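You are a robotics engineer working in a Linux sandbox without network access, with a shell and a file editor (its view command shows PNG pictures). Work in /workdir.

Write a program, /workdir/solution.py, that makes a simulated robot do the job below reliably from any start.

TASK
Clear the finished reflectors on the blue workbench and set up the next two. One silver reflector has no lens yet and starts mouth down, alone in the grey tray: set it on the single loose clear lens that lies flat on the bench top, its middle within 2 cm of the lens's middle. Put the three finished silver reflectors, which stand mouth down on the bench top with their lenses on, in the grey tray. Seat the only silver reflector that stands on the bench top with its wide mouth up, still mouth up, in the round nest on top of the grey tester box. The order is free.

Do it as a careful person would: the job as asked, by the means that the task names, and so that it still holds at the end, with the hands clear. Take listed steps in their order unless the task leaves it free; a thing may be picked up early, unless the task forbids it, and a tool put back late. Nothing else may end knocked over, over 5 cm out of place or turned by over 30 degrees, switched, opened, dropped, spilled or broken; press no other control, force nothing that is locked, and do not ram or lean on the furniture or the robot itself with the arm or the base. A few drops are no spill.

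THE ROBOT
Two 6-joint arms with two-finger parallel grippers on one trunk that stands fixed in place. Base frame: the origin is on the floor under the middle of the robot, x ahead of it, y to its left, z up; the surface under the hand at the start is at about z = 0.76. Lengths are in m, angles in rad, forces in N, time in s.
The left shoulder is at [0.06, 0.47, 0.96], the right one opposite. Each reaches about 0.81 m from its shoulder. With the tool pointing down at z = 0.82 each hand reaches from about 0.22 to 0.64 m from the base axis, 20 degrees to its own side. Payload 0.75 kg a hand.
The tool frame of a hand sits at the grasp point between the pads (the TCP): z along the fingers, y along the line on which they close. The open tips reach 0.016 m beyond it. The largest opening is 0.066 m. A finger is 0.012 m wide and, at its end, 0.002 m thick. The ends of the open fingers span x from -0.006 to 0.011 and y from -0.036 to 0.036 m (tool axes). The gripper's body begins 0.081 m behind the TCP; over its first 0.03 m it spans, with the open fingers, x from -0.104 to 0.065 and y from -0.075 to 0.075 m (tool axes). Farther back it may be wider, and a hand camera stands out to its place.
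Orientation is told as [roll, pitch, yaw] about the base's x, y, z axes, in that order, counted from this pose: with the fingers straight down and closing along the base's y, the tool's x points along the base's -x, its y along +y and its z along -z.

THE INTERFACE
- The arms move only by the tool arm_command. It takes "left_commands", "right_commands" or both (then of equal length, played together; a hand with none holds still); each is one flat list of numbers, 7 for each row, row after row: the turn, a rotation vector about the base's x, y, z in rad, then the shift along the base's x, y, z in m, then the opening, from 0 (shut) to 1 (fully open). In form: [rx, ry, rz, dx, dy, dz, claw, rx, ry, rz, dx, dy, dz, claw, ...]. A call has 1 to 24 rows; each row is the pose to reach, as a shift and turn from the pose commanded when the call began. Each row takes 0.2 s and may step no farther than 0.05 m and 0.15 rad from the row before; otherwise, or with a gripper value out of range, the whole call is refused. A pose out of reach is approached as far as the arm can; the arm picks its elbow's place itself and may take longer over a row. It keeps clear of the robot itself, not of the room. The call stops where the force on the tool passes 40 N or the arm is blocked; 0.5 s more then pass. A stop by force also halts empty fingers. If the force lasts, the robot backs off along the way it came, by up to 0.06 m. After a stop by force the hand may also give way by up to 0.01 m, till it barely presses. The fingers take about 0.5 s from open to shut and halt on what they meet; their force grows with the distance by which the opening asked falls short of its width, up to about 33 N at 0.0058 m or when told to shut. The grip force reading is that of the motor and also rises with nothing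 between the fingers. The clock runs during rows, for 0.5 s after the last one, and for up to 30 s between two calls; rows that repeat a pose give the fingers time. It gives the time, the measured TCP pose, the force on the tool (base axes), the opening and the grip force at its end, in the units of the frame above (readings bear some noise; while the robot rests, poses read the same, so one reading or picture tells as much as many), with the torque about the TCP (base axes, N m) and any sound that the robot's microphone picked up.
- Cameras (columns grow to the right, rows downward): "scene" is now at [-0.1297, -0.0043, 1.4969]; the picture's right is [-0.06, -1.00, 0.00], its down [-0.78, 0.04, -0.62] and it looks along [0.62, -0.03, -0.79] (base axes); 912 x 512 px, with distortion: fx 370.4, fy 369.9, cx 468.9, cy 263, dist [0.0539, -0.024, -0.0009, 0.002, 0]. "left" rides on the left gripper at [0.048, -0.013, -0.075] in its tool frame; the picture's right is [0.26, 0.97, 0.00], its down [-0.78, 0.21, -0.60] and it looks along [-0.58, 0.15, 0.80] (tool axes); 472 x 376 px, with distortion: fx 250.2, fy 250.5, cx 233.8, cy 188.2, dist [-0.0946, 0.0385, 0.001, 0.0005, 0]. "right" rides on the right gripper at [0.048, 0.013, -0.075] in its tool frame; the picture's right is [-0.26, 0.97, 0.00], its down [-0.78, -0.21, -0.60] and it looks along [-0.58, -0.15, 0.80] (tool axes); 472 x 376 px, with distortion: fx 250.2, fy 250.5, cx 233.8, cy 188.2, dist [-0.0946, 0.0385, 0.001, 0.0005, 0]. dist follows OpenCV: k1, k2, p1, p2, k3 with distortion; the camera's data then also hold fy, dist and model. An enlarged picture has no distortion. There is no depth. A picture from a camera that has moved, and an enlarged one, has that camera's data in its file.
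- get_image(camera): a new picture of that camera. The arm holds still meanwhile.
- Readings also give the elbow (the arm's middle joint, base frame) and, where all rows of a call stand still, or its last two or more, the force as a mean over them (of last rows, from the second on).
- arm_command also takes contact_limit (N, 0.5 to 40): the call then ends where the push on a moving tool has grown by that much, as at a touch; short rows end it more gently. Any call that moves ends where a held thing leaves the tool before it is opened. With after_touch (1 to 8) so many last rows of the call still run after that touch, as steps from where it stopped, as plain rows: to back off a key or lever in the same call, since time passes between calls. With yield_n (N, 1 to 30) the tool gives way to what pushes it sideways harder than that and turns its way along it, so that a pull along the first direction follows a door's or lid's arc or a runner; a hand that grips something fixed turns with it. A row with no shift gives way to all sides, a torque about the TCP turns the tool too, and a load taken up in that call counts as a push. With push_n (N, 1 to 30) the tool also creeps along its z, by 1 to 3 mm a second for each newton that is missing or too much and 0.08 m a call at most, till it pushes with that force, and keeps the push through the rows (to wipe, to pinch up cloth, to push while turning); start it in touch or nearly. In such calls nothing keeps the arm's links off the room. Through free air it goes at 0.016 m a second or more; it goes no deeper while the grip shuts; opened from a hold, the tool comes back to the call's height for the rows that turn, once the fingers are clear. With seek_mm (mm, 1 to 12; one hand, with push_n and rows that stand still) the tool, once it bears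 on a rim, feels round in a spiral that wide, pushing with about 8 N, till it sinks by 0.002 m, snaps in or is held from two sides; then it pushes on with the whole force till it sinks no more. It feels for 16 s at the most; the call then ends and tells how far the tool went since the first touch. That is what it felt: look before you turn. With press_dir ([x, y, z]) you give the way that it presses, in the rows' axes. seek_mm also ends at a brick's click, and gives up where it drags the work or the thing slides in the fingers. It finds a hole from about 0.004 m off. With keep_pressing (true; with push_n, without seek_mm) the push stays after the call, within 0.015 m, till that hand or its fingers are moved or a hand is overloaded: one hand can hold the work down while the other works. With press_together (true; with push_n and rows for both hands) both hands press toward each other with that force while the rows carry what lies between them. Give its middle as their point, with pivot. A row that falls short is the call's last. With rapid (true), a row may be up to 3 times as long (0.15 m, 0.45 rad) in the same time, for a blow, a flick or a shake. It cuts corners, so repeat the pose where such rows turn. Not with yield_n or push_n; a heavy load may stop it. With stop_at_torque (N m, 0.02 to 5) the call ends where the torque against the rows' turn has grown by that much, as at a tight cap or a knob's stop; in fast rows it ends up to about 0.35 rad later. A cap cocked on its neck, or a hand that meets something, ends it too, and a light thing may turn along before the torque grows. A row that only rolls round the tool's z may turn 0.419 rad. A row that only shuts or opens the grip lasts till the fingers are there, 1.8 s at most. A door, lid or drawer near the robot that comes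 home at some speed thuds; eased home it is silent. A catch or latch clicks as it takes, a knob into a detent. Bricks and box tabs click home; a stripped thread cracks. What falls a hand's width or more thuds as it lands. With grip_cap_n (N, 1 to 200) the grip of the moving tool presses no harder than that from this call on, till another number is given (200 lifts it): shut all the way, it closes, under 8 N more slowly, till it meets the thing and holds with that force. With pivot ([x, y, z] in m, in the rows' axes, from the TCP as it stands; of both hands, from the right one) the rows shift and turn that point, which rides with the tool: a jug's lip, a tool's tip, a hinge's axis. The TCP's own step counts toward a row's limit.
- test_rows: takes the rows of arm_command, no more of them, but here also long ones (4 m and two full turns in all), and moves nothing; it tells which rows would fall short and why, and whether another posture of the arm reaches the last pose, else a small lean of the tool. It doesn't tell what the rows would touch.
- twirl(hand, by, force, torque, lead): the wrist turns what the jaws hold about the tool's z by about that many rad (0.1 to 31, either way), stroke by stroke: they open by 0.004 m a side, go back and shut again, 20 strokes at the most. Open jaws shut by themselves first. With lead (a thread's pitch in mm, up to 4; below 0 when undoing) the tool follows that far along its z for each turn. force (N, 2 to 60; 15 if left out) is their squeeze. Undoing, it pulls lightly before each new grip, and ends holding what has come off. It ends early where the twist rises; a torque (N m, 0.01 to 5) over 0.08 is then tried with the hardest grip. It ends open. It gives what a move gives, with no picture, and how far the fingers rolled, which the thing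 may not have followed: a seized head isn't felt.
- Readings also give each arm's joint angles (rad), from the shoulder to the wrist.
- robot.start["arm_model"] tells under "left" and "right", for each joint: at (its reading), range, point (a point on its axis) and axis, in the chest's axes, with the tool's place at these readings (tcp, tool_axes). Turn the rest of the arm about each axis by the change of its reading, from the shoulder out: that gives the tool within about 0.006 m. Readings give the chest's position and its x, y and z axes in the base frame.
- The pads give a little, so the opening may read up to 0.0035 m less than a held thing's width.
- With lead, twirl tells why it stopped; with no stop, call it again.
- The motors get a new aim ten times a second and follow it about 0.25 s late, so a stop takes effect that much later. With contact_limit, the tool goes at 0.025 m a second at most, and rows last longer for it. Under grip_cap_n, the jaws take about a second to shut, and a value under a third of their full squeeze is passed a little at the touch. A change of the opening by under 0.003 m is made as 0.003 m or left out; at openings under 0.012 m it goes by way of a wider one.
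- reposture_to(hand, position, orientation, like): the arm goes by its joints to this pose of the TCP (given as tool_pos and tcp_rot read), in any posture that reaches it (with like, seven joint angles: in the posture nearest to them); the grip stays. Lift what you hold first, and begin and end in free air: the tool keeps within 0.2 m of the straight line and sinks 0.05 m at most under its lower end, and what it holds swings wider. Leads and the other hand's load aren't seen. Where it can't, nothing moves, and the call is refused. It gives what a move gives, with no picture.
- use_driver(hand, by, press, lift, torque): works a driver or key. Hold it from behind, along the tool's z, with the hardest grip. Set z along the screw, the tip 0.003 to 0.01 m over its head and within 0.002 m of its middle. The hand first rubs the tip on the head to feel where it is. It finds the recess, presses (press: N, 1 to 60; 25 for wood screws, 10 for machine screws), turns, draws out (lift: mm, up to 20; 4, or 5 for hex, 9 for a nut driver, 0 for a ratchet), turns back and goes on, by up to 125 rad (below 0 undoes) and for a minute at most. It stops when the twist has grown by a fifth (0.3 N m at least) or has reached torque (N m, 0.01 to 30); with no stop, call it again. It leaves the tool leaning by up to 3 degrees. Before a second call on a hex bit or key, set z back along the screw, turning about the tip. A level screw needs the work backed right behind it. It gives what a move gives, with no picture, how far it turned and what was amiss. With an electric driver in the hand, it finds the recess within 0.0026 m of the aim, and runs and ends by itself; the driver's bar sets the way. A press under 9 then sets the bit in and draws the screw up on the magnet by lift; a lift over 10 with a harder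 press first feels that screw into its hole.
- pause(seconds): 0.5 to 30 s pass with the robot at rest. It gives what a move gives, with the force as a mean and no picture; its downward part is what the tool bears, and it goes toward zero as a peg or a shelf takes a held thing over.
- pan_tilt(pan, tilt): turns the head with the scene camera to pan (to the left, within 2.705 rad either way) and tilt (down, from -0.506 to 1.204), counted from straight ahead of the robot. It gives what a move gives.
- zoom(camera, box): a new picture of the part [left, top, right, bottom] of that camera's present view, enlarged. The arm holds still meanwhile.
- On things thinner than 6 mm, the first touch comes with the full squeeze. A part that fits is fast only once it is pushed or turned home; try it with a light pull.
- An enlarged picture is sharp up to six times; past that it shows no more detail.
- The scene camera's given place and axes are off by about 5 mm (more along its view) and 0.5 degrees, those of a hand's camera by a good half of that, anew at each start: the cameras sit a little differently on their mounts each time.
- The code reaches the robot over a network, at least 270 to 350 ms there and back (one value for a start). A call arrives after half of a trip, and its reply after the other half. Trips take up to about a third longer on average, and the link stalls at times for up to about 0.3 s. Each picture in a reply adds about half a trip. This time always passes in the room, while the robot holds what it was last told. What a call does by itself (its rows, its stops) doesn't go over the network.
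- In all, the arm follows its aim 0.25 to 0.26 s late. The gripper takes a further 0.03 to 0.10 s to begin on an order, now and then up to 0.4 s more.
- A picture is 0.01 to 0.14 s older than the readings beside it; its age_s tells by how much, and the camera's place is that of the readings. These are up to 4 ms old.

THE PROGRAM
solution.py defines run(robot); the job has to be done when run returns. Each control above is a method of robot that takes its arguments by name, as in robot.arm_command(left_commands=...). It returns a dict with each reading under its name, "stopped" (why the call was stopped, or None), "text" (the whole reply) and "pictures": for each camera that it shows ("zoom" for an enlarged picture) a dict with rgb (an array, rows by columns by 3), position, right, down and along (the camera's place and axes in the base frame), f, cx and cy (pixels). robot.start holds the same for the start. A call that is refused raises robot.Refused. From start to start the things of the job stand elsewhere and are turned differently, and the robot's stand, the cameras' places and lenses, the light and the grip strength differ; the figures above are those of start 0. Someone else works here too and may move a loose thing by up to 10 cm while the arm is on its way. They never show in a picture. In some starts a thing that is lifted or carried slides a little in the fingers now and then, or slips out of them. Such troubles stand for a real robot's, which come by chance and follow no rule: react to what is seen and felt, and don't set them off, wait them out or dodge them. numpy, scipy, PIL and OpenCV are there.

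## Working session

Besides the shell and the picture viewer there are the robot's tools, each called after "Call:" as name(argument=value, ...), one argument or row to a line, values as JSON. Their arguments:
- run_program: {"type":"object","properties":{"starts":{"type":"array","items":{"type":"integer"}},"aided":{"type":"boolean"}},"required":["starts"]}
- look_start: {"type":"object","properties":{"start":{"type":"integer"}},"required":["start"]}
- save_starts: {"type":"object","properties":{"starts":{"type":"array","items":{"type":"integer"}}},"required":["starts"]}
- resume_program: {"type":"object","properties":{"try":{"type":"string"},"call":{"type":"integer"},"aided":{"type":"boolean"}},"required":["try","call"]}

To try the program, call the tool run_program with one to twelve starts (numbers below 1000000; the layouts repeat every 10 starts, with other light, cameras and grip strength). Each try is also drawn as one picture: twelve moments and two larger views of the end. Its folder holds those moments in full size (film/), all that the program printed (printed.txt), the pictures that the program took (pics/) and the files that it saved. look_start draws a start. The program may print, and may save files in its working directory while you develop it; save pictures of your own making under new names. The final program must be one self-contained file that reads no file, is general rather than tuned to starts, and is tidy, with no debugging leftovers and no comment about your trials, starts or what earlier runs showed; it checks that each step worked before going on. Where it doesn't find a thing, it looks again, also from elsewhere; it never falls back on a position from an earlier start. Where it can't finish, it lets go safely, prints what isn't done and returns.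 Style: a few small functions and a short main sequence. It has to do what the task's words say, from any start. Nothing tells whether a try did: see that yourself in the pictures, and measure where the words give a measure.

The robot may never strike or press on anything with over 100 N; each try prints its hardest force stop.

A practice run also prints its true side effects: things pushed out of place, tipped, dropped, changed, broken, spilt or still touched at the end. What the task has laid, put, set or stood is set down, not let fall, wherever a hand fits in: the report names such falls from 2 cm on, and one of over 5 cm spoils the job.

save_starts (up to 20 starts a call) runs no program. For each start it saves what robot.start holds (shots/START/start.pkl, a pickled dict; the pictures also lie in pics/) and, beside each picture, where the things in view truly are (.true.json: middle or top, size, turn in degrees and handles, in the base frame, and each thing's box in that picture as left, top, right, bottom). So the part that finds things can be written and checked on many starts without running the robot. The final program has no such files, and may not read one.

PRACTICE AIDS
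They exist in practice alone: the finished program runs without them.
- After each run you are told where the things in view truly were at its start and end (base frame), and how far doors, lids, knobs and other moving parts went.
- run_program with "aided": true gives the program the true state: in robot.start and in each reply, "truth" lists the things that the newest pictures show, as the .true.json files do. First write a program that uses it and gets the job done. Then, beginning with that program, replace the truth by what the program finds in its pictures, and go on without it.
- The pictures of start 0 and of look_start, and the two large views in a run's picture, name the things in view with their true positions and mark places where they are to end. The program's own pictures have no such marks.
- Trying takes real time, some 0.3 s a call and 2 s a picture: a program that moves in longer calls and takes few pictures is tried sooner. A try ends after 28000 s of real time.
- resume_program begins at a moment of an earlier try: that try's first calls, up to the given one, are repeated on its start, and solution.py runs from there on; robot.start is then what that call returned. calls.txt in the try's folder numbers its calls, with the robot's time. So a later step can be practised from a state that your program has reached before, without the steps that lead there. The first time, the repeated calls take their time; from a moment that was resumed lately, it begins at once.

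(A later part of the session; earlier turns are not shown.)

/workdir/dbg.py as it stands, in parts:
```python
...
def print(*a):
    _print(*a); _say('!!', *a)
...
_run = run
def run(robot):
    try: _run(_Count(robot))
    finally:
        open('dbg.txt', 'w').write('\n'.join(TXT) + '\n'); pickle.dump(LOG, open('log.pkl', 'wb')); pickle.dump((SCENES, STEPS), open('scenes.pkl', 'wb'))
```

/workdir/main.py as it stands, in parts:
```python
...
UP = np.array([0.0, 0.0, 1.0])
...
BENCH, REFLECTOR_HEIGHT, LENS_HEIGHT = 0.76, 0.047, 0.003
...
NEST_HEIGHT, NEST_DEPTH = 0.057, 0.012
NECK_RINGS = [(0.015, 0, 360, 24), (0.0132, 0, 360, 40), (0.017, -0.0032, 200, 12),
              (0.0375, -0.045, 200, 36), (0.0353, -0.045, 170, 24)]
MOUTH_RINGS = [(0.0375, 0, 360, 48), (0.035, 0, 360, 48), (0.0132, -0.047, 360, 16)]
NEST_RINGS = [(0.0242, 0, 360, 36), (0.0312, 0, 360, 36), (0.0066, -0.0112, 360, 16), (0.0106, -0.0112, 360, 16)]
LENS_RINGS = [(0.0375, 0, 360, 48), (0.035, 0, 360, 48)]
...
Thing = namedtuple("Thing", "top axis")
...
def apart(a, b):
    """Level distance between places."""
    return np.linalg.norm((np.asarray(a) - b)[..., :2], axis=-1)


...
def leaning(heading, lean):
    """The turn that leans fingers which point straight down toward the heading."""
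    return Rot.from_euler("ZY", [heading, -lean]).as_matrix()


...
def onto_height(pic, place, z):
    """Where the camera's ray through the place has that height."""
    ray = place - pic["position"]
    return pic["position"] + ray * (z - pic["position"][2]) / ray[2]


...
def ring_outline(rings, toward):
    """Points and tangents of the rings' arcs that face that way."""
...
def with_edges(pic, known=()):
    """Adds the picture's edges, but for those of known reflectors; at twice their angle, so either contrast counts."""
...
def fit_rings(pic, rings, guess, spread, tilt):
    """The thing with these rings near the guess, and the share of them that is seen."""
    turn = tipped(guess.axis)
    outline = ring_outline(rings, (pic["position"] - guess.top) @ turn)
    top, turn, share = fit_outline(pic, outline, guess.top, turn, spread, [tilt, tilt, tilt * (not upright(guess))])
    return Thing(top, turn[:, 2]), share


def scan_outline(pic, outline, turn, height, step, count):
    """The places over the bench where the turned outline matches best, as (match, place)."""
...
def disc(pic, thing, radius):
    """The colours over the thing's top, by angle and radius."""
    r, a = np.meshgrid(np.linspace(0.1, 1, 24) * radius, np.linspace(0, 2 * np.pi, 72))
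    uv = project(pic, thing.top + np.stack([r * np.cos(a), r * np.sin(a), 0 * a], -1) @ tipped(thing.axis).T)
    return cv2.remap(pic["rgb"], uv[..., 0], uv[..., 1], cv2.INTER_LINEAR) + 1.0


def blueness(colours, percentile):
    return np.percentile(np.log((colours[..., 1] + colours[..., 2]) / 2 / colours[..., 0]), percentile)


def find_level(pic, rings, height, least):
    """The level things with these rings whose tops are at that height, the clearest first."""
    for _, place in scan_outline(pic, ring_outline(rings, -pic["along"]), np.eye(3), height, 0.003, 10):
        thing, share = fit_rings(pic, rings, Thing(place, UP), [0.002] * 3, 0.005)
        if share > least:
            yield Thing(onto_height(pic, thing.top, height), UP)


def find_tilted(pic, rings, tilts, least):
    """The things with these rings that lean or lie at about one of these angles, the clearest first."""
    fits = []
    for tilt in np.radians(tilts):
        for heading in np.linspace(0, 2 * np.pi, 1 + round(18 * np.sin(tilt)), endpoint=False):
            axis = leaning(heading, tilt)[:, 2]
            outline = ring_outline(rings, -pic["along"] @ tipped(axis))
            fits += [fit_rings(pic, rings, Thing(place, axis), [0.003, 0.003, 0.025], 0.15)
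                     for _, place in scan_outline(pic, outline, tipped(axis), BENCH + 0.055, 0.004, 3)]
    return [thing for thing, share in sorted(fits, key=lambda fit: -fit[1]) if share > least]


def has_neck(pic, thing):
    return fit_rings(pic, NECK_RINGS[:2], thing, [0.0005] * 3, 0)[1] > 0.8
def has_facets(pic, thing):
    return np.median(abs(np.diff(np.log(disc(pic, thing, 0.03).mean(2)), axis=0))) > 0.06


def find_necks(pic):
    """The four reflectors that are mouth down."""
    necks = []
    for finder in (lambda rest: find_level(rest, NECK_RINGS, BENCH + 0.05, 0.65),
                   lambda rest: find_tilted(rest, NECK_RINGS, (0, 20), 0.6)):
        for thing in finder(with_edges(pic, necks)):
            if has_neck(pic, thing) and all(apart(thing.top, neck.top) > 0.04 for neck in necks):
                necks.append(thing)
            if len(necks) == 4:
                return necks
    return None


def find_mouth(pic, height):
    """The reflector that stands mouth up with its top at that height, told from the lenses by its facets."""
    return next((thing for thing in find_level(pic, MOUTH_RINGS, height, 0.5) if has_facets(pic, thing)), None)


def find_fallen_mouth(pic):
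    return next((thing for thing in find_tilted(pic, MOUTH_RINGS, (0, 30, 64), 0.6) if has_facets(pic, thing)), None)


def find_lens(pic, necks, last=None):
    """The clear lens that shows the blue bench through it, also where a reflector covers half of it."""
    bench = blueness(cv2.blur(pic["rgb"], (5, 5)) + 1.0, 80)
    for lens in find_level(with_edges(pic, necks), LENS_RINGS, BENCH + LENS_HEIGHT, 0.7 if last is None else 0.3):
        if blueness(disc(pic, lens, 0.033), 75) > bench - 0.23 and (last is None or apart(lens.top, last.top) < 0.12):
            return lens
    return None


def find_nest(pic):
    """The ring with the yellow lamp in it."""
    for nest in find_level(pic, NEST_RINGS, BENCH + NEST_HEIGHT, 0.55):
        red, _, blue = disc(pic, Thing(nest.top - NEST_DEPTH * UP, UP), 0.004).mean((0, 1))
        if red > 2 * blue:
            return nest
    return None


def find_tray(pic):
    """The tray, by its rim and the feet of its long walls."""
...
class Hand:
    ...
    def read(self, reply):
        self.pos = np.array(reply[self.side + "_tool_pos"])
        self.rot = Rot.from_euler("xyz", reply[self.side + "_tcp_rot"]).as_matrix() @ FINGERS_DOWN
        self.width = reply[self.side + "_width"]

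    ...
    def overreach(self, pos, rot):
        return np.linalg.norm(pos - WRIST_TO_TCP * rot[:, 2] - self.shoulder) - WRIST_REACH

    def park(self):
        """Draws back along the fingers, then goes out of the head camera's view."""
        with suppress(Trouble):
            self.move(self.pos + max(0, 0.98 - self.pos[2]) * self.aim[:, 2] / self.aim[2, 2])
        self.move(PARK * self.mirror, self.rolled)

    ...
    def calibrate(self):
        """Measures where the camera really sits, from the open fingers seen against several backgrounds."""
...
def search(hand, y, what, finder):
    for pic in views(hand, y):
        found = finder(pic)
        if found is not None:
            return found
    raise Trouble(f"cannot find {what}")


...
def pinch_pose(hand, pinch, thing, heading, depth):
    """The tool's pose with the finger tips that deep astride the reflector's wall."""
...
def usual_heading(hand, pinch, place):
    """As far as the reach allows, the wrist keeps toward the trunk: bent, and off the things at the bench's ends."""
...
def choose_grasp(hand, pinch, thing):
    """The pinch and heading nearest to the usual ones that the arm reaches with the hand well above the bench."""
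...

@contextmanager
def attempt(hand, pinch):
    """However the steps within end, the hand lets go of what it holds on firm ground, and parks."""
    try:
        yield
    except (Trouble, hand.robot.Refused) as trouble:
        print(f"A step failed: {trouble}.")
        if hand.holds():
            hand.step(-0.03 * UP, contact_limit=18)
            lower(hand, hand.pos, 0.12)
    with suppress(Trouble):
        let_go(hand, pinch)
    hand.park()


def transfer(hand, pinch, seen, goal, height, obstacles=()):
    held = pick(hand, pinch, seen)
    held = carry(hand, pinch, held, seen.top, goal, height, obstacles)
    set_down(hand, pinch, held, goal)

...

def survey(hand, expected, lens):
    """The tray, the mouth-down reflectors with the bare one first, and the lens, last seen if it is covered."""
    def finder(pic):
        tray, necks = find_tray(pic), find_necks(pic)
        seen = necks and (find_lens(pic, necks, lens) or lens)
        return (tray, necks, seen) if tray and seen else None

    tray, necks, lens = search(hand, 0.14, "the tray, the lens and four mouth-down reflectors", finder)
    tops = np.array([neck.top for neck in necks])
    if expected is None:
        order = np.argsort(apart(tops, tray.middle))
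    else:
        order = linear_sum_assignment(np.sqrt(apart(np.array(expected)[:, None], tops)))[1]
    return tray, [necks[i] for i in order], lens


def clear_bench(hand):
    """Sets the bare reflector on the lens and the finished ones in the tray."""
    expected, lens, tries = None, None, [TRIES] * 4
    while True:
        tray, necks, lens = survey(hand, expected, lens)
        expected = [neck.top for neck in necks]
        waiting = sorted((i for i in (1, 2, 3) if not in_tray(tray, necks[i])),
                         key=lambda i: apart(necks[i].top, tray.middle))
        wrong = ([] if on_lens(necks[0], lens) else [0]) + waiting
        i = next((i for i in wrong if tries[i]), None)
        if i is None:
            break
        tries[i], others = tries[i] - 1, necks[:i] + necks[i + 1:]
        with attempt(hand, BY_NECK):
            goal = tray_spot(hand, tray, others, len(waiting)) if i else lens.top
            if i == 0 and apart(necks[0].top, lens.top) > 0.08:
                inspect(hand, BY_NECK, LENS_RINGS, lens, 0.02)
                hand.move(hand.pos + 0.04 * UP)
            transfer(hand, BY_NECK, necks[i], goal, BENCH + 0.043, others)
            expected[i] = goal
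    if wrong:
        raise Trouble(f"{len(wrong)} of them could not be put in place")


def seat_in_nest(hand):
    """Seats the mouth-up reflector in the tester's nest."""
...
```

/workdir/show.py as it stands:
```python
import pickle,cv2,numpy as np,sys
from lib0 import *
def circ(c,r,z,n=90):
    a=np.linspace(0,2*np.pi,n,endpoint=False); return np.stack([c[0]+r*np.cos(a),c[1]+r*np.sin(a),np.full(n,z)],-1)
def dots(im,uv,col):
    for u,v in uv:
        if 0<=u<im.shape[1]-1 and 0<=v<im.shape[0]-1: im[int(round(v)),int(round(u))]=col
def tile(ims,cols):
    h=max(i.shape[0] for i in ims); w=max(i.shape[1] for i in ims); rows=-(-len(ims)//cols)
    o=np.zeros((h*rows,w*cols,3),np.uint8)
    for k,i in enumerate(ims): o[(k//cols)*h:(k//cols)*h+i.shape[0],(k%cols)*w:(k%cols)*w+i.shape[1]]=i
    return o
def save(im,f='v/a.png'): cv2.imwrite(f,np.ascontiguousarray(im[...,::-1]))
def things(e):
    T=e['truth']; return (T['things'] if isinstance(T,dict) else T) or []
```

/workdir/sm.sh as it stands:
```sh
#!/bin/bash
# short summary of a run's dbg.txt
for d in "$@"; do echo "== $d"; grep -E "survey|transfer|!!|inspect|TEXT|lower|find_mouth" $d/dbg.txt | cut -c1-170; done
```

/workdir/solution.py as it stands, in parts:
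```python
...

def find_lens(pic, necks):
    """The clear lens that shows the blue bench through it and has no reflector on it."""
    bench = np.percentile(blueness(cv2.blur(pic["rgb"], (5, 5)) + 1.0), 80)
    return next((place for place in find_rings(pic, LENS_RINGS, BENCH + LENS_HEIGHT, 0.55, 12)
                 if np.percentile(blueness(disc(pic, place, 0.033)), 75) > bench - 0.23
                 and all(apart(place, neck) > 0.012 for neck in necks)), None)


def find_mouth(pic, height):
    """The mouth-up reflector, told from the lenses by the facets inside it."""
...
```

View /workdir/v/a.png

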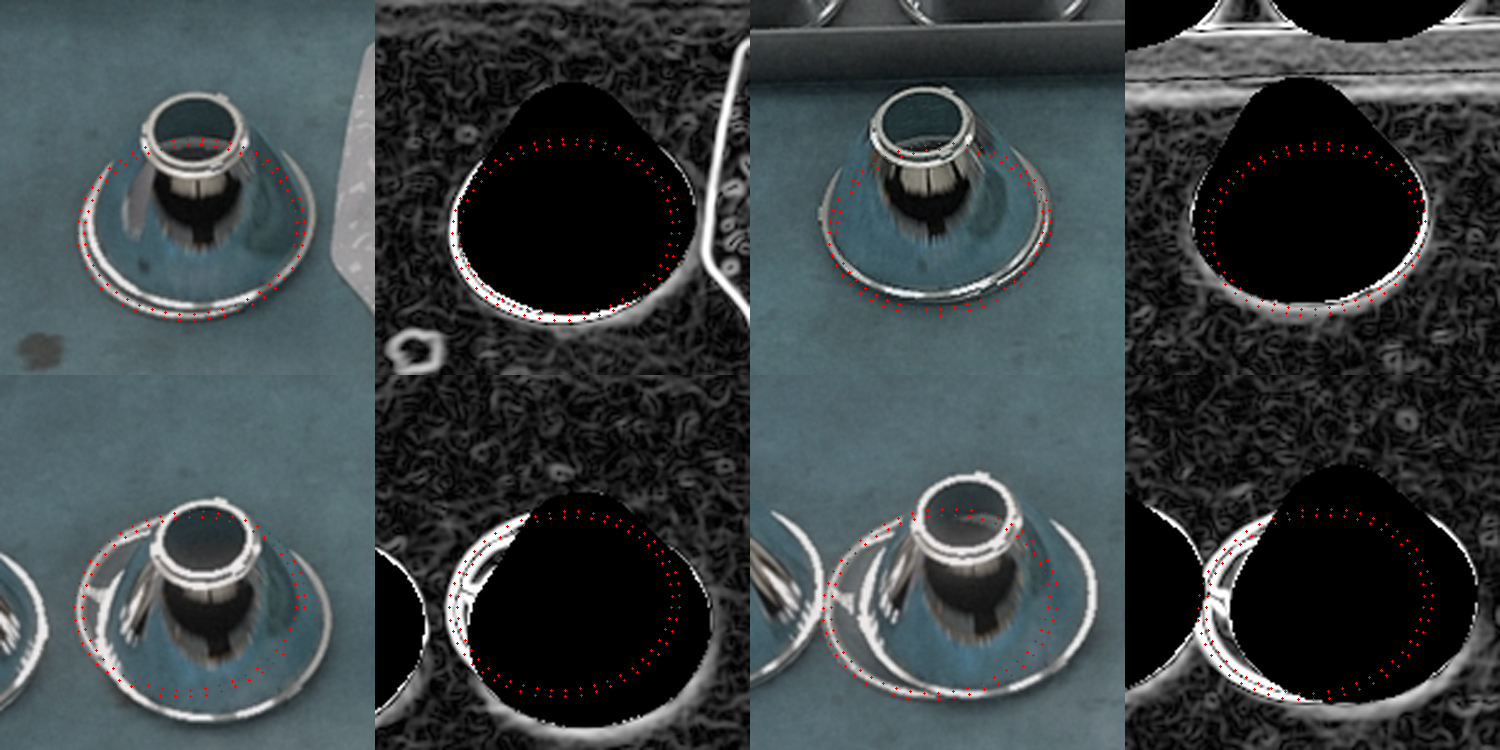

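```bash
cd /workdir && python3 - <<'EOF'
s=open('main.py').read()
def rep(a,b):
    global s
    assert s.count(a)==1,(a,s.count(a)); s=s.replace(a,b)
rep('''def find_level(pic, rings, height, least):
    """The level things with these rings whose tops are at that height, the clearest first."""
    for _, place in scan_outline(pic, ring_outline(rings, -pic["along"]), np.eye(3), height, 0.003, 10):
        thing, share = fit_rings(pic, rings, Thing(place, UP), [0.002] * 3, 0.005)
        if share > least:
            yield Thing(onto_height(pic, thing.top, height), UP)
''','''def clearest(fits, least):
    return [thing for thing, share in sorted(fits, key=lambda fit: -fit[1]) if share > least]


def fit_level(pic, rings, height):
    """Candidates for level things with these rings whose tops are at that height, each with its share."""
    places = scan_outline(pic, ring_outline(rings, -pic["along"]), np.eye(3), height, 0.003, 10)
    fits = [fit_rings(pic, rings, Thing(place, UP), [0.002] * 3, 0.005) for _, place in places]
    return [(Thing(onto_height(pic, thing.top, height), UP), share) for thing, share in fits]
''')
rep('''def find_tilted(pic, rings, tilts, least):
    """The things with these rings that lean or lie at about one of these angles, the clearest first."""''',
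'''def fit_tilted(pic, rings, tilts):
    """Candidates for things with these rings that lean or lie at about one of these angles, each with its share."""''')
rep('''    return [thing for thing, share in sorted(fits, key=lambda fit: -fit[1]) if share > least]


def has_neck''','''    return fits


def has_neck''')
rep('''    for finder in (lambda rest: find_level(rest, NECK_RINGS, BENCH + 0.05, 0.65),
                   lambda rest: find_tilted(rest, NECK_RINGS, (0, 20), 0.6)):
        for thing in finder(with_edges(pic, necks)):''','''    for fit, how in ((fit_level, BENCH + 0.05), (fit_tilted, (0, 20))):
        for thing in clearest(fit(with_edges(pic, necks), NECK_RINGS, how), 0.62):''')
rep('''    return next((thing for thing in find_level(pic, MOUTH_RINGS, height, 0.5) if has_facets(pic, thing)), None)''',
'''    things = clearest(fit_level(pic, MOUTH_RINGS, height), 0.5)
    return next((thing for thing in things if has_facets(pic, thing)), None)''')
rep('''    return next((thing for thing in find_tilted(pic, MOUTH_RINGS, (0, 30, 64), 0.6) if has_facets(pic, thing)), None)''',
'''    things = clearest(fit_tilted(pic, MOUTH_RINGS, (0, 30, 64)), 0.6)
    return next((thing for thing in things if has_facets(pic, thing)), None)''')
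a=s.index('def find_lens('); b=s.index('def find_nest(')
s=s[:a]+'''def find_lens(pic, necks):
    """The clear lens that shows the blue bench through it; the first of the reflectors may cover most of it."""
    bench = blueness(cv2.blur(pic["rgb"], (5, 5)) + 1.0, 80)
    fits = [fit for fit in fit_level(with_edges(pic, necks), LENS_RINGS, BENCH + LENS_HEIGHT)
            if fit[1] > np.interp(apart(fit[0].top, necks[0].top), (0.03, 0.09), (0.25, 0.7))]
    return next((lens for lens in clearest(fits, 0) if blueness(disc(pic, lens, 0.033), 75) > bench - 0.23), None)


'''+s[b:]
rep('''    for nest in find_level(pic, NEST_RINGS, BENCH + NEST_HEIGHT, 0.55):''','''    for nest in clearest(fit_level(pic, NEST_RINGS, BENCH + NEST_HEIGHT), 0.55):''')
a=s.index('def survey('); b=s.index('def clear_bench(')
s=s[:a]+'''def bare_first(necks, tray, expected):
    """The reflectors in the order of their expected places, or at first sight with the one in the tray first."""
    tops = np.array([neck.top for neck in necks])
    if expected is None:
        return [necks[i] for i in np.argsort(apart(tops, tray.middle))]
    return [necks[i] for i in linear_sum_assignment(np.sqrt(apart(np.array(expected)[:, None], tops)))[1]]


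def survey(hand, expected, last_lens):
    """The tray, the mouth-down reflectors with the bare one first, and the lens, as last seen if it is covered."""
    def finder(pic):
        tray, necks = find_tray(pic), find_necks(pic)
        if tray is None or necks is None:
            return None
        necks = bare_first(necks, tray, expected)
        lens = find_lens(pic, necks) or last_lens
        return lens and (tray, necks, lens)

    return search(hand, 0.14, "the tray, the lens and four mouth-down reflectors", finder)


'''+s[b:]
open('main.py','w').write(s)
EOF
cat > t7.py <<'EOF'
import pickle,glob,sys,time,numpy as np, main as M
from multiprocessing import Pool
def job(d):
    SC,_=pickle.load(open(d+'/scenes.pkl','rb')); out=[d]; last=None; exp=None
    for k,p in enumerate(SC):
        c=M.onto_height(p,p['position']+p['along']+p['right']*(p['rgb'].shape[1]/2-p['cx'])/p['f']+p['down']*(p['rgb'].shape[0]/2-p['cy'])/p['f'],.76)
        if c[1]<0: continue
        t=time.process_time(); pic=M.with_edges(p); n=M.find_necks(pic)
        if not n: out.append(f'#{k} no necks {time.process_time()-t:.0f}s'); continue
        if last is None: n.sort(key=lambda x:M.apart(x.top,np.array([.62,.07,0])))
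        else: n.sort(key=lambda x:min(M.apart(x.top,last.top),M.apart(x.top,b0)*3 if k==1 else 9))
        b0=n[0].top
        r=M.find_lens(pic,n); last=r or last
        out.append(f'#{k} {"".join("u" if x.axis is M.UP else "T" for x in n)} {None if r is None else np.round(r.top[:2]*1e3)} d{M.apart(n[0].top,last.top)*1e3:.0f}')
    return ' '.join(out)
if __name__=='__main__':
    with Pool(2) as P:
        for o in P.imap(job,sys.argv[1:]): print(o,flush=True)
EOF
time python3 t7.py runs/008_start0 runs/009_start* runs/010_start* runs/011_start*
cat > t9.py <<'EOF'
import pickle,numpy as np, main as M
class R: pass
r=R(); r.start=pickle.load(open('shots/0/start.pkl','rb'))
L,Rt=M.Hand(r,'left'),M.Hand(r,'right')
def show(h,p,x,y,z):
    t=M.Thing(np.array([x,y,z]),M.UP)
    try:
        q,hd=M.choose_grasp(h,p,t); pos,rot=M.pinch_pose(h,q,t,hd,q.depth)
        flip=np.allclose(rot,M.leaning(hd,q.slope)@h.rolled)
        return f'{np.degrees(q.slope-p.slope):.0f}/{np.degrees(hd-M.usual_heading(h,p,t.top)):.0f}{"" if flip else "F"}({h.overreach(pos,rot)*1e3:.0f})'
    except M.Trouble: return 'X'
for h,p,ys in ((L,M.BY_NECK,(-.06,-.03,0,.03,.07,.12,.17,.25,.33)),(Rt,M.BY_MOUTH,(-.4,-.35,-.305,-.25,-.2,-.15,-.1))):
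    print('     ',*[f'{y:>14}' for y in ys])
    for x in (.26,.3,.35,.4,.45,.5,.55,.578,.6,.63,.66):
        print(f'{x:5}',*[f'{show(h,p,x,y,.81):>14}' for y in ys])
EOF
python3 t9.py
```

```text
runs/008_start0 #0 uuuu [425.  55.] d167 #1 no necks 7s #2 uuuu None d18 #3 no necks 7s #4 uuuu [409.  85.] d13 #5 no necks 7s #6 uuuu [405. 100.] d18 #7 no necks 7s #8 uuuu [388. 115.] d12 #9 no necks 7s #10 uuuu [384. 130.] d19 #11 no necks 7s #12 no necks 7s #14 no necks 5s #15 no necks 7s
runs/009_start0 #0 uuuu [425.  55.] d167 #1 uuuu [424.  55.] d5 #2 uuuu [424.  55.] d5 #3 uuuu [424.  55.] d5 #4 uuuu [424.  55.] d5
runs/009_start2 #0 uuuu [339.  67.] d241 #1 uuuu None d5 #2 uuuu None d5 #3 uuuu None d5 #4 uuuu [336.  64.] d6
runs/009_start3 #0 uuuu [433.  56.] d152 #1 uuuu [429.  55.] d7 #2 uuuu [429.  55.] d7 #3 uuuu [429.  55.] d7 #4 uuuu [429.  55.] d7
runs/009_start4 #0 uuuu [442.  65.] d140 #1 uuuu [442.  66.] d6 #2 uuuu [442.  66.] d6 #3 uuuu [442.  66.] d6 #4 uuuu [442.  66.] d6
runs/010_start5 #0 uuuu [460.  83.] d115 #1 uuuu None d1 #2 uuuu None d1 #3 uuuu None d1 #4 uuuu None d1
runs/010_start6 #0 uuuu [437.  50.] d134 #1 uuuu [438.  52.] d5 #2 uuuu [438.  52.] d5 #3 uuuu [438.  52.] d5 #4 uuuu [438.  52.] d5
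runs/010_start7 #0 uuuu [454.  80.] d116 #1 uuuu [454.  79.] d5 #2 uuuu [454.  79.] d5 #3 uuuu [454.  79.] d5 #4 uuuu [454.  79.] d5
runs/010_start8 #0 uuuu [462.  58.] d123 #1 uuuu [461.  58.] d6 #2 uuuu [461.  58.] d6 #3 uuuu [461.  58.] d6 #4 uuuu [461.  58.] d6
runs/010_start9 #0 uuuu [386.  60.] d193 #1 uuuu [386.  60.] d193 #2 uuuu [386.  60.] d7 #3 uuuu [386.  60.] d7 #4 uuuu [386.  60.] d7 #5 uuuu [386.  60.] d7
runs/011_start1039 #0 uuuu [376.  67.] d193 #1 uuuu [376.  65.] d8 #2 uuuu [376.  65.] d8 #3 uuuu [376.  65.] d8 #4 uuuu [376.  65.] d8
runs/011_start112 #0 uuuu [336.  67.] d245 #1 uuuu None d4 #2 uuuu None d4 #3 uuuu None d4 #4 uuuu None d3
runs/011_start2454 #0 uuuu [445.  63.] d140 #1 uuuu [446.  63.] d6 #2 uuuu [446.  63.] d6 #3 uuuu [446.  63.] d6 #4 uuuu [446.  63.] d6
runs/011_start30016 #0 uuuu [459.  54.] d136 #1 uuuu [455.  54.] d7 #2 uuuu [455.  54.] d7 #3 uuuu [455.  54.] d7 #4 uuuu [455.  55.] d7
runs/011_start47 #0 uuuu [473.  95.] d117 #1 uuuu [467.  95.] d7 #2 uuuu [467.  96.] d7 #3 uuuu [467.  95.] d7 #4 uuuu [467.  95.] d7
runs/011_start583 #0 uuuu [418.  57.] d150 #1 uuuu [419.  57.] d6 #2 uuuu [419.  57.] d6 #3 uuuu [419.  57.] d6 #4 uuuu [419.  57.] d6
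               -0.06          -0.03              0           0.03           0.07           0.12           0.17           0.25           0.33
 0.26      0/0(-104)      0/0(-100)      0/0(-107)      0/0(-126)      0/0(-151)      0/0(-184)      0/0(-218)      0/0(-276)      0/0(-333)
  0.3       0/0(-99)      0/0(-106)      0/0(-109)      0/0(-116)      0/0(-142)      0/0(-175)      0/0(-209)      0/0(-263)      0/0(-315)
 0.35       0/0(-81)       0/0(-98)      0/0(-100)      0/0(-111)      0/0(-126)      0/0(-159)      0/0(-191)      0/0(-241)      0/0(-287)
  0.4       0/0(-55)       0/0(-80)       0/0(-97)       0/0(-98)      0/0(-105)      0/0(-137)      0/0(-167)      0/0(-214)      0/0(-255)
 0.45       0/0(-27)       0/0(-51)       0/0(-74)       0/0(-96)      0/0(-105)      0/0(-110)      0/0(-139)      0/0(-182)      0/0(-219)
  0.5        4/0(-9)       0/0(-19)       0/0(-41)       0/0(-63)       0/0(-90)      0/0(-104)      0/0(-107)      0/0(-147)      0/0(-179)
 0.55              X        8/0(-9)        0/0(-6)       0/0(-26)       0/0(-52)       0/0(-83)       0/0(-99)      0/0(-109)      0/0(-138)
0.578              X       12/0(-0)       8/0(-10)        0/0(-5)       0/0(-31)       0/0(-60)       0/0(-86)      0/0(-100)      0/0(-114)
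  0.6              X              X       12/0(-4)        4/0(-1)       0/0(-13)       0/0(-42)       0/0(-67)       0/0(-99)      0/0(-102)
 0.63              X              X              X       12/0(-0)        4/0(-1)       0/0(-16)       0/0(-41)       0/0(-74)       0/0(-97)
 0.66              X              X              X              X              X        4/0(-3)       0/0(-14)       0/0(-46)       0/0(-69)
                -0.4          -0.35         -0.305          -0.25           -0.2          -0.15           -0.1
 0.26      0/0(-373)      0/0(-340)      0/0(-308)      0/0(-268)      0/0(-233)      0/0(-199)      0/0(-168)
  0.3      0/0(-353)      0/0(-324)      0/0(-295)      0/0(-259)      0/0(-226)      0/0(-193)      0/0(-162)
 0.35      0/0(-323)      0/0(-299)      0/0(-274)      0/0(-241)      0/0(-211)      0/0(-180)      0/0(-149)
  0.4      0/0(-289)      0/0(-268)      0/0(-247)      0/0(-218)      0/0(-189)      0/0(-160)      0/0(-130)
 0.45      0/0(-251)      0/0(-234)      0/0(-215)      0/0(-189)      0/0(-163)      0/0(-135)      0/0(-106)
  0.5      0/0(-211)      0/0(-196)      0/0(-180)      0/0(-156)      0/0(-132)      0/0(-106)       0/0(-99)
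 0.55      0/0(-169)      0/0(-156)      0/0(-141)      0/0(-120)      0/0(-108)      0/0(-100)       0/0(-93)
0.578      0/0(-145)      0/0(-133)      0/0(-119)      0/0(-108)      0/0(-103)       0/0(-97)       0/0(-70)
  0.6      0/0(-125)      0/0(-114)      0/0(-101)       0/0(-98)       0/0(-99)       0/0(-79)       0/0(-52)
 0.63      0/0(-106)      0/0(-102)      0/0(-102)       0/0(-96)       0/0(-76)       0/0(-53)       0/0(-27)
 0.66       0/0(-97)       0/0(-95)       0/0(-84)       0/0(-68)       0/0(-49)       0/0(-27)        0/0(-2)
real	2m24.353s
user	4m11.732s
sys	0m22.788s
```

```bash
cd /workdir && cat > t10.py <<'EOF'
import pickle,sys,numpy as np,cv2
from show import tile,save
SC=pickle.load(open(sys.argv[1]+'/scenes.pkl','rb'))[0]
save(tile([cv2.resize(SC[k]['rgb'],(684,384),interpolation=cv2.INTER_AREA) if SC[k]['rgb'].shape[1]>600 else SC[k]['rgb'] for k in eval(sys.argv[2])],2))
EOF
python3 t10.py runs/008_start0 "[1,10,12,15]"
```

```text
(no output)
```

View /workdir/v/a.png

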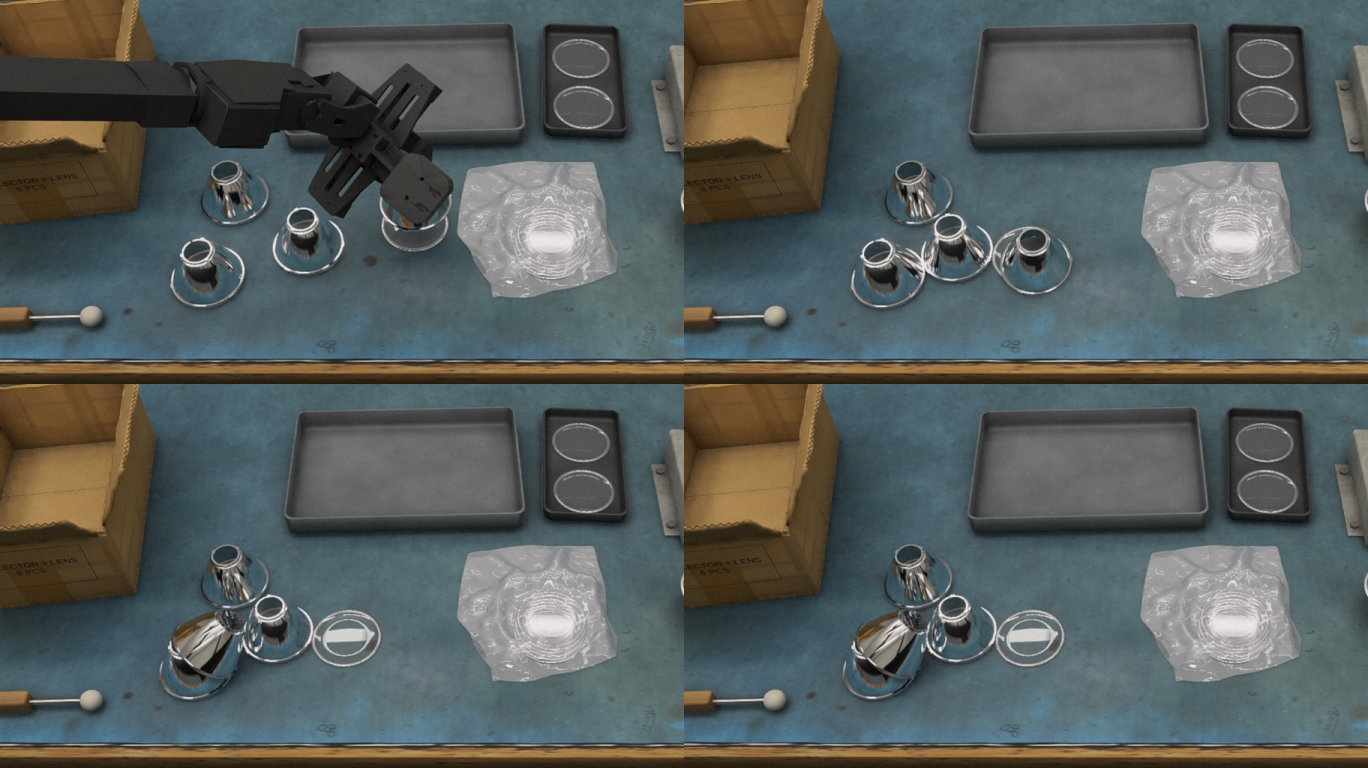

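```bash
cd /workdir && python3 - <<'EOF'
s=open('main.py').read()
a=s.index('def run(robot):')
s=s[:a]+'''@contextmanager
def reported(robot, what):
    try:
        yield
    except (Trouble, robot.Refused) as trouble:
        print(f"Not done: {what} ({trouble}).")


def run(robot):
    left, right = Hand(robot, "left"), Hand(robot, "right")
    for hand in (left, right):
        with reported(robot, f"getting the {hand.side} hand ready"):
            hand.calibrate()
            hand.park()
    with reported(robot, "seating the mouth-up reflector in the nest"):
        seat_in_nest(right)
    with reported(robot, "putting the bare reflector on the lens and the finished ones in the tray"):
        clear_bench(left)
'''
open('main.py','w').write(s)
EOF
cat main.py dbg.py > solution.py && python3 -c "import solution"
```

```text
(no output)
```

Call:
run_program(
  starts=[700,7311,62,90905],
)

```text
start 700: the program ran to its end; ended at 354 s after 294 calls; force stops 1, the hardest at 40 N; side effects: none; picture: runs/012_start700/film.png
truly, at the start (base frame, m): reflector middle [0.578, 0.067, 0.787], turned -61.0 degrees; unbagged clear lens middle [0.415, 0.052, 0.761], turned -88.0 degrees; finished reflector middle [0.385, 0.165, 0.786], turned -90.0 degrees; grey work tray top [0.62, 0.07, 0.764], turned -88.0 degrees; finished reflector middle [0.45, 0.255, 0.786], turned -50.0 degrees; finished reflector middle [0.345, 0.265, 0.786], turned -10.0 degrees; reflector middle [0.407, -0.267, 0.783], turned -97.0 degrees; tester nest top [0.59, -0.305, 0.805], turned -90.0 degrees; bagged clear lens middle [0.391, -0.095, 0.774], turned -5.0 degrees; bagged clear lens middle [0.388, -0.096, 0.772], turned -22.0 degrees; bagged clear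 lens middle [0.386, -0.093, 0.769], turned -39.0 degrees; bagged clear lens middle [0.383, -0.095, 0.767], turned -56.0 degrees; lens bag middle [0.404, -0.084, 0.77]; bagged clear lens middle [0.381, -0.092, 0.764], turned -73.0 degrees; bagged clear lens middle [0.379, -0.093, 0.762], turned -90.0 degrees; frosted lens middle [0.59, -0.148, 0.765], turned -90.0 degrees
truly, at the end (base frame, m): reflector middle [0.411, 0.046, 0.786], turned -12.0 degrees; unbagged clear lens middle [0.413, 0.051, 0.761], turned -88.0 degrees; finished reflector middle [0.573, 0.066, 0.79], turned -152.0 degrees; grey work tray top [0.62, 0.07, 0.764], turned -88.0 degrees; finished reflector middle [0.657, 0.156, 0.79], turned -108.0 degrees; finished reflector middle [0.569, 0.151, 0.79], turned -81.0 degrees; reflector middle [0.591, -0.305, 0.828], turned -90.0 degrees; tester nest top [0.59, -0.305, 0.805], turned -90.0 degrees; front flap of the packing carton middle [0.397, 0.448, 0.899], turned to 35.0 degrees (shut -90.0, open 120.0); rubber stamp middle [0.335, -0.495, 0.799], turned -90.0 degrees; felt polishing stick middle [0.29, 0.437, 0.77], turned -88.0 degrees; ink pad middle [0.405, -0.395, 0.768], turned -90.0 degrees; count button middle [0.408, -0.562, 0.799], slid to -0.0 (shut 0.0, open 0.003); right flap of the packing carton middle [0.566, 0.36, 0.905], turned to 30.0 degrees (shut -90.0, open 120.0); sponge middle [0.325, 0.57, 0.771]; left flap of the packing carton middle [0.535, 0.576, 0.907], turned to 25.0 degrees (shut -90.0, open 120.0)
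truly, parts that move: front flap of the packing carton turns from -90 (shut) to 120 (open) degrees: 35 at the start, 35 to 35 on the way, 35 at the end; right flap of the packing carton turns from -90 (shut) to 120 (open) degrees: 30 at the start, 30 to 30 on the way, 30 at the end; count button slides from 0 (shut) to 3 (open) mm: -0 at the start, -0 to -0 on the way, -0 at the end; power switch turns from -12 (shut) to 12 (open) degrees: -12 at the start, -12 to -12 on the way, -12 at the end; test button slides from 0 (shut) to 3 (open) mm: -0 at the start, -0 to -0 on the way, -0 at the end; sensor arm turns from 0 (shut) to 120 (open) degrees: 120 at the start, 120 to 120 on the way, 120 at the end; left flap of the packing carton turns from -90 (shut) to 120 (open) degrees: 25 at the start, 25 to 25 on the way, 25 at the end; back flap of the packing carton turns from -90 (shut) to 120 (open) degrees: 20 at the start, 20 to 20 on the way, 20 at the end

start 7311: the program ran to its end; ended at 360 s after 295 calls; force stops 0; side effects: none; picture: runs/012_start7311/film.png
truly, at the start (base frame, m): reflector middle [0.578, 0.067, 0.787], turned -61.0 degrees; unbagged clear lens middle [0.465, 0.085, 0.761], turned -90.0 degrees; finished reflector middle [0.385, 0.165, 0.786], turned -90.0 degrees; grey work tray top [0.62, 0.07, 0.764], turned -88.0 degrees; finished reflector middle [0.45, 0.255, 0.786], turned -50.0 degrees; finished reflector middle [0.345, 0.265, 0.786], turned -10.0 degrees; reflector middle [0.424, -0.249, 0.783], turned -76.0 degrees; tester nest top [0.59, -0.305, 0.805], turned -90.0 degrees; clear lens middle [0.385, 0.165, 0.761], turned -90.0 degrees; clear lens middle [0.345, 0.265, 0.761], turned -10.0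 degrees; front flap of the packing carton middle [0.397, 0.448, 0.899], turned to 35.0 degrees (shut -90.0, open 120.0); clear lens middle [0.45, 0.255, 0.761], turned -50.0 degrees; right flap of the packing carton middle [0.566, 0.36, 0.905], turned to 30.0 degrees (shut -90.0, open 120.0); bagged clear lens middle [0.391, -0.095, 0.774], turned -5.0 degrees; bagged clear lens middle [0.388, -0.096, 0.772], turned -22.0 degrees; bagged clear lens middle [0.386, -0.093, 0.769], turned -39.0 degrees
truly, at the end (base frame, m): reflector middle [0.469, 0.079, 0.786], turned -26.0 degrees; unbagged clear lens middle [0.465, 0.085, 0.761], turned -90.0 degrees; finished reflector middle [0.575, 0.066, 0.79], turned -159.0 degrees; grey work tray top [0.62, 0.069, 0.764], turned -88.0 degrees; finished reflector middle [0.657, 0.156, 0.79], turned -106.0 degrees; finished reflector middle [0.573, 0.15, 0.79], turned -82.0 degrees; reflector middle [0.588, -0.306, 0.828], turned -72.0 degrees; tester nest top [0.59, -0.305, 0.805], turned -90.0 degrees; front flap of the packing carton middle [0.397, 0.448, 0.899], turned to 35.0 degrees (shut -90.0, open 120.0); rubber stamp middle [0.335, -0.495, 0.799], turned -90.0 degrees; felt polishing stick middle [0.29, 0.437, 0.77], turned -88.0 degrees; ink pad middle [0.405, -0.395, 0.768], turned -90.0 degrees; count button middle [0.408, -0.562, 0.799], slid to -0.0 (shut 0.0, open 0.003); right flap of the packing carton middle [0.566, 0.36, 0.905], turned to 30.0 degrees (shut -90.0, open 120.0); sponge middle [0.325, 0.57, 0.771]; left flap of the packing carton middle [0.535, 0.576, 0.907], turned to 25.0 degrees (shut -90.0, open 120.0)
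truly, parts that move: front flap of the packing carton turns from -90 (shut) to 120 (open) degrees: 35 at the start, 35 to 35 on the way, 35 at the end; right flap of the packing carton turns from -90 (shut) to 120 (open) degrees: 30 at the start, 30 to 30 on the way, 30 at the end; count button slides from 0 (shut) to 3 (open) mm: -0 at the start, -0 to -0 on the way, -0 at the end; power switch turns from -12 (shut) to 12 (open) degrees: -12 at the start, -12 to -12 on the way, -12 at the end; test button slides from 0 (shut) to 3 (open) mm: -0 at the start, -0 to -0 on the way, -0 at the end; sensor arm turns from 0 (shut) to 120 (open) degrees: 120 at the start, 120 to 120 on the way, 120 at the end; left flap of the packing carton turns from -90 (shut) to 120 (open) degrees: 25 at the start, 25 to 25 on the way, 25 at the end; back flap of the packing carton turns from -90 (shut) to 120 (open) degrees: 20 at the start, 20 to 20 on the way, 20 at the end

start 62: the program ran to its end; ended at 365 s after 305 calls; force stops 0; side effects: none; picture: runs/012_start62/film.png
truly, at the start (base frame, m): reflector middle [0.578, 0.067, 0.787], turned -61.0 degrees; unbagged clear lens middle [0.338, 0.066, 0.761], turned 70.0 degrees; finished reflector middle [0.385, 0.165, 0.786], turned -90.0 degrees; grey work tray top [0.62, 0.07, 0.764], turned -88.0 degrees; finished reflector middle [0.45, 0.255, 0.786], turned -50.0 degrees; finished reflector middle [0.345, 0.265, 0.786], turned -10.0 degrees; reflector middle [0.454, -0.277, 0.783], turned 164.0 degrees; tester nest top [0.59, -0.305, 0.805], turned -90.0 degrees; clear lens middle [0.385, 0.165, 0.761], turned -90.0 degrees; clear lens middle [0.345, 0.265, 0.761], turned -10.0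 degrees; clear lens middle [0.45, 0.255, 0.761], turned -50.0 degrees; bagged clear lens middle [0.391, -0.095, 0.774], turned -5.0 degrees; bagged clear lens middle [0.388, -0.096, 0.772], turned -22.0 degrees; bagged clear lens middle [0.386, -0.093, 0.769], turned -39.0 degrees; bagged clear lens middle [0.383, -0.095, 0.767], turned -56.0 degrees; bagged clear lens middle [0.381, -0.092, 0.764], turned -73.0 degrees
truly, at the end (base frame, m): reflector middle [0.338, 0.064, 0.786], turned -17.0 degrees; unbagged clear lens middle [0.337, 0.066, 0.761], turned 70.0 degrees; finished reflector middle [0.57, 0.067, 0.79], turned -146.0 degrees; grey work tray top [0.618, 0.071, 0.764], turned -88.0 degrees; finished reflector middle [0.653, 0.158, 0.79], turned -107.0 degrees; finished reflector middle [0.566, 0.154, 0.79], turned -71.0 degrees; reflector middle [0.591, -0.306, 0.828], turned 173.0 degrees; tester nest top [0.59, -0.305, 0.805], turned -90.0 degrees; front flap of the packing carton middle [0.397, 0.449, 0.899], turned to 35.0 degrees (shut -90.0, open 120.0); rubber stamp middle [0.335, -0.495, 0.799], turned -90.0 degrees; felt polishing stick middle [0.29, 0.437, 0.77], turned -88.0 degrees; ink pad middle [0.405, -0.395, 0.768], turned -90.0 degrees; count button middle [0.408, -0.562, 0.799], slid to -0.0 (shut 0.0, open 0.003); right flap of the packing carton middle [0.565, 0.36, 0.905], turned to 30.0 degrees (shut -90.0, open 120.0); sponge middle [0.325, 0.57, 0.771]; left flap of the packing carton middle [0.535, 0.576, 0.907], turned to 25.0 degrees (shut -90.0, open 120.0)
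truly, parts that move: front flap of the packing carton turns from -90 (shut) to 120 (open) degrees: 35 at the start, 35 to 35 on the way, 35 at the end; right flap of the packing carton turns from -90 (shut) to 120 (open) degrees: 30 at the start, 30 to 30 on the way, 30 at the end; count button slides from 0 (shut) to 3 (open) mm: -0 at the start, -0 to -0 on the way, -0 at the end; power switch turns from -12 (shut) to 12 (open) degrees: -12 at the start, -12 to -12 on the way, -12 at the end; test button slides from 0 (shut) to 3 (open) mm: -0 at the start, -0 to -0 on the way, -0 at the end; sensor arm turns from 0 (shut) to 120 (open) degrees: 120 at the start, 120 to 120 on the way, 120 at the end; left flap of the packing carton turns from -90 (shut) to 120 (open) degrees: 25 at the start, 25 to 25 on the way, 25 at the end; back flap of the packing carton turns from -90 (shut) to 120 (open) degrees: 20 at the start, 20 to 20 on the way, 20 at the end

start 90905: the program ran to its end; ended at 382 s after 297 calls; force stops 0; side effects: none; picture: runs/012_start90905/film.png
truly, at the start (base frame, m): reflector middle [0.578, 0.067, 0.787], turned -61.0 degrees; unbagged clear lens middle [0.465, 0.085, 0.761], turned -90.0 degrees; finished reflector middle [0.385, 0.165, 0.786], turned -90.0 degrees; grey work tray top [0.62, 0.07, 0.764], turned -88.0 degrees; finished reflector middle [0.45, 0.255, 0.786], turned -50.0 degrees; finished reflector middle [0.345, 0.265, 0.786], turned -10.0 degrees; reflector middle [0.383, -0.274, 0.783], turned 81.0 degrees; tester nest top [0.59, -0.305, 0.805], turned -90.0 degrees; bagged clear lens middle [0.391, -0.095, 0.774], turned -5.0 degrees; front flap of the packing carton middle [0.397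, 0.448, 0.899], turned to 35.0 degrees (shut -90.0, open 120.0); bagged clear lens middle [0.388, -0.096, 0.772], turned -22.0 degrees; bagged clear lens middle [0.386, -0.093, 0.769], turned -39.0 degrees; clear lens middle [0.385, 0.165, 0.761], turned -90.0 degrees; right flap of the packing carton middle [0.566, 0.36, 0.905], turned to 30.0 degrees (shut -90.0, open 120.0); bagged clear lens middle [0.383, -0.095, 0.767], turned -56.0 degrees; clear lens middle [0.345, 0.265, 0.761], turned -10.0 degrees
truly, at the end (base frame, m): reflector middle [0.469, 0.082, 0.786], turned -40.0 degrees; unbagged clear lens middle [0.465, 0.085, 0.761], turned -90.0 degrees; finished reflector middle [0.57, 0.069, 0.79], turned -149.0 degrees; grey work tray top [0.619, 0.07, 0.764], turned -88.0 degrees; finished reflector middle [0.657, 0.159, 0.79], turned -111.0 degrees; finished reflector middle [0.569, 0.155, 0.79], turned -79.0 degrees; reflector middle [0.59, -0.305, 0.828], turned 91.0 degrees; tester nest top [0.59, -0.305, 0.805], turned -90.0 degrees; front flap of the packing carton middle [0.397, 0.448, 0.899], turned to 35.0 degrees (shut -90.0, open 120.0); rubber stamp middle [0.335, -0.495, 0.799], turned -90.0 degrees; felt polishing stick middle [0.29, 0.437, 0.77], turned -88.0 degrees; ink pad middle [0.405, -0.395, 0.768], turned -90.0 degrees; count button middle [0.408, -0.562, 0.799], slid to -0.0 (shut 0.0, open 0.003); right flap of the packing carton middle [0.566, 0.36, 0.905], turned to 30.0 degrees (shut -90.0, open 120.0); sponge middle [0.325, 0.57, 0.771]; reset button middle [0.408, -0.598, 0.799], slid to -0.0 (shut 0.0, open 0.003)
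truly, parts that move: front flap of the packing carton turns from -90 (shut) to 120 (open) degrees: 35 at the start, 35 to 35 on the way, 35 at the end; right flap of the packing carton turns from -90 (shut) to 120 (open) degrees: 30 at the start, 30 to 30 on the way, 30 at the end; count button slides from 0 (shut) to 3 (open) mm: -0 at the start, -0 to -0 on the way, -0 at the end; power switch turns from -12 (shut) to 12 (open) degrees: -12 at the start, -12 to -12 on the way, -12 at the end; test button slides from 0 (shut) to 3 (open) mm: -0 at the start, -0 to -0 on the way, -0 at the end; sensor arm turns from 0 (shut) to 120 (open) degrees: 120 at the start, 120 to 120 on the way, 120 at the end; back flap of the packing carton turns from -90 (shut) to 120 (open) degrees: 20 at the start, 20 to 20 on the way, 20 at the end; reset button slides from 0 (shut) to 3 (open) mm: -0 at the start, -0 to -0 on the way, -0 at the end
```

```bash
cd /workdir && cp main.py main_v5.py && ./sm.sh runs/012_start700 && for d in runs/012_*; do echo $d; grep -E '!!|TEXT' $d/dbg.txt | cut -c1-200; done
```

```text
== runs/012_start700
find_mouth 0.852 372.0 -240.2 852.0
find_mouth 0.807 406.6 -256.7 807.0
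inspect call 25 at 590.3 -295.6 817.0 offset 0.8 -12.7 -1.0
inspect call 30 at 406.6 -256.7 807.0 offset 0.6 -14.7 0.2
lower True call 65 at 564.1 -289.6 846.4 f [6.3, 5.0, 13.6]
transfer call 65 406.6 -256.7 807.0 -> 590.3 -295.6 805.0
find_mouth 0.852 590.7 -295.8 852.0
survey call 83 tray 621.7 78.6 yaw 1.5 necks ['582.7 76.7 810.0', '453.6 266.1 810.0', '387.6 175.6 810.0', '348.0 276.2 810.0'] lens 417.0 61.6 763.0
inspect call 86 at 417.0 61.6 763.0 offset -7.9 -16.4 -9.5
inspect call 91 at 582.7 76.7 810.0 offset -3.4 -11.6 7.6
lower True call 126 at 418.1 44.1 812.2 f [-6.1, 14.4, 11.0]
transfer call 126 582.7 76.7 810.0 -> 417.0 61.6 763.0
survey call 140 tray 621.7 78.7 yaw 1.4 necks ['413.0 56.5 810.0', '453.6 266.1 810.0', '387.6 175.6 810.0', '348.0 276.3 810.0'] lens 417.0 61.6 763.0
inspect call 143 at 453.6 266.1 810.0 offset -11.4 -15.5 -4.2
lower True call 176 at 667.3 150.6 823.0 f [6.5, -3.0, 5.9]
transfer call 176 453.6 266.1 810.0 -> 662.5 167.7 764.0
survey call 191 tray 621.6 78.7 yaw 1.6 necks ['412.9 56.4 810.0', '667.0 167.4 810.0', '387.6 175.6 810.0', '348.0 276.3 810.0'] lens 417.0 61.6 763.0
inspect call 194 at 387.6 175.6 810.0 offset -11.2 -15.7 -4.6
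lower True call 231 at 581.1 58.0 823.9 f [9.0, -7.6, 6.0]
transfer call 231 387.6 175.6 810.0 -> 578.6 77.5 764.0
survey call 246 tray 621.4 78.6 yaw 1.6 necks ['413.0 56.4 810.0', '666.9 167.3 810.0', '581.2 76.1 810.0', '348.1 276.2 810.0'] lens 417.0 61.6 763.0
inspect call 249 at 348.1 276.2 810.0 offset -13.1 -17.2 -4.9
   TEXT call 259 ['stopped in row 1 (left hand): the force on the tool passed its limit at 40 N (the readings are from after the stop); the commanded pose is now the meas
lower True call 280 at 580.4 145.1 827.0 f [3.7, -4.4, 5.3]
transfer call 280 348.1 276.2 810.0 -> 576.1 165.4 764.0
survey call 294 tray 621.4 78.7 yaw 1.6 necks ['413.0 56.5 810.0', '667.0 167.4 810.0', '581.3 76.0 810.0', '577.4 162.3 810.0'] lens 407.5 53.4 763.0
runs/012_start62
runs/012_start700
   TEXT call 259 ['stopped in row 1 (left hand): the force on the tool passed its limit at 40 N (the readings are from after the stop); the commanded pose is now the measured one']
runs/012_start7311
runs/012_start90905
```

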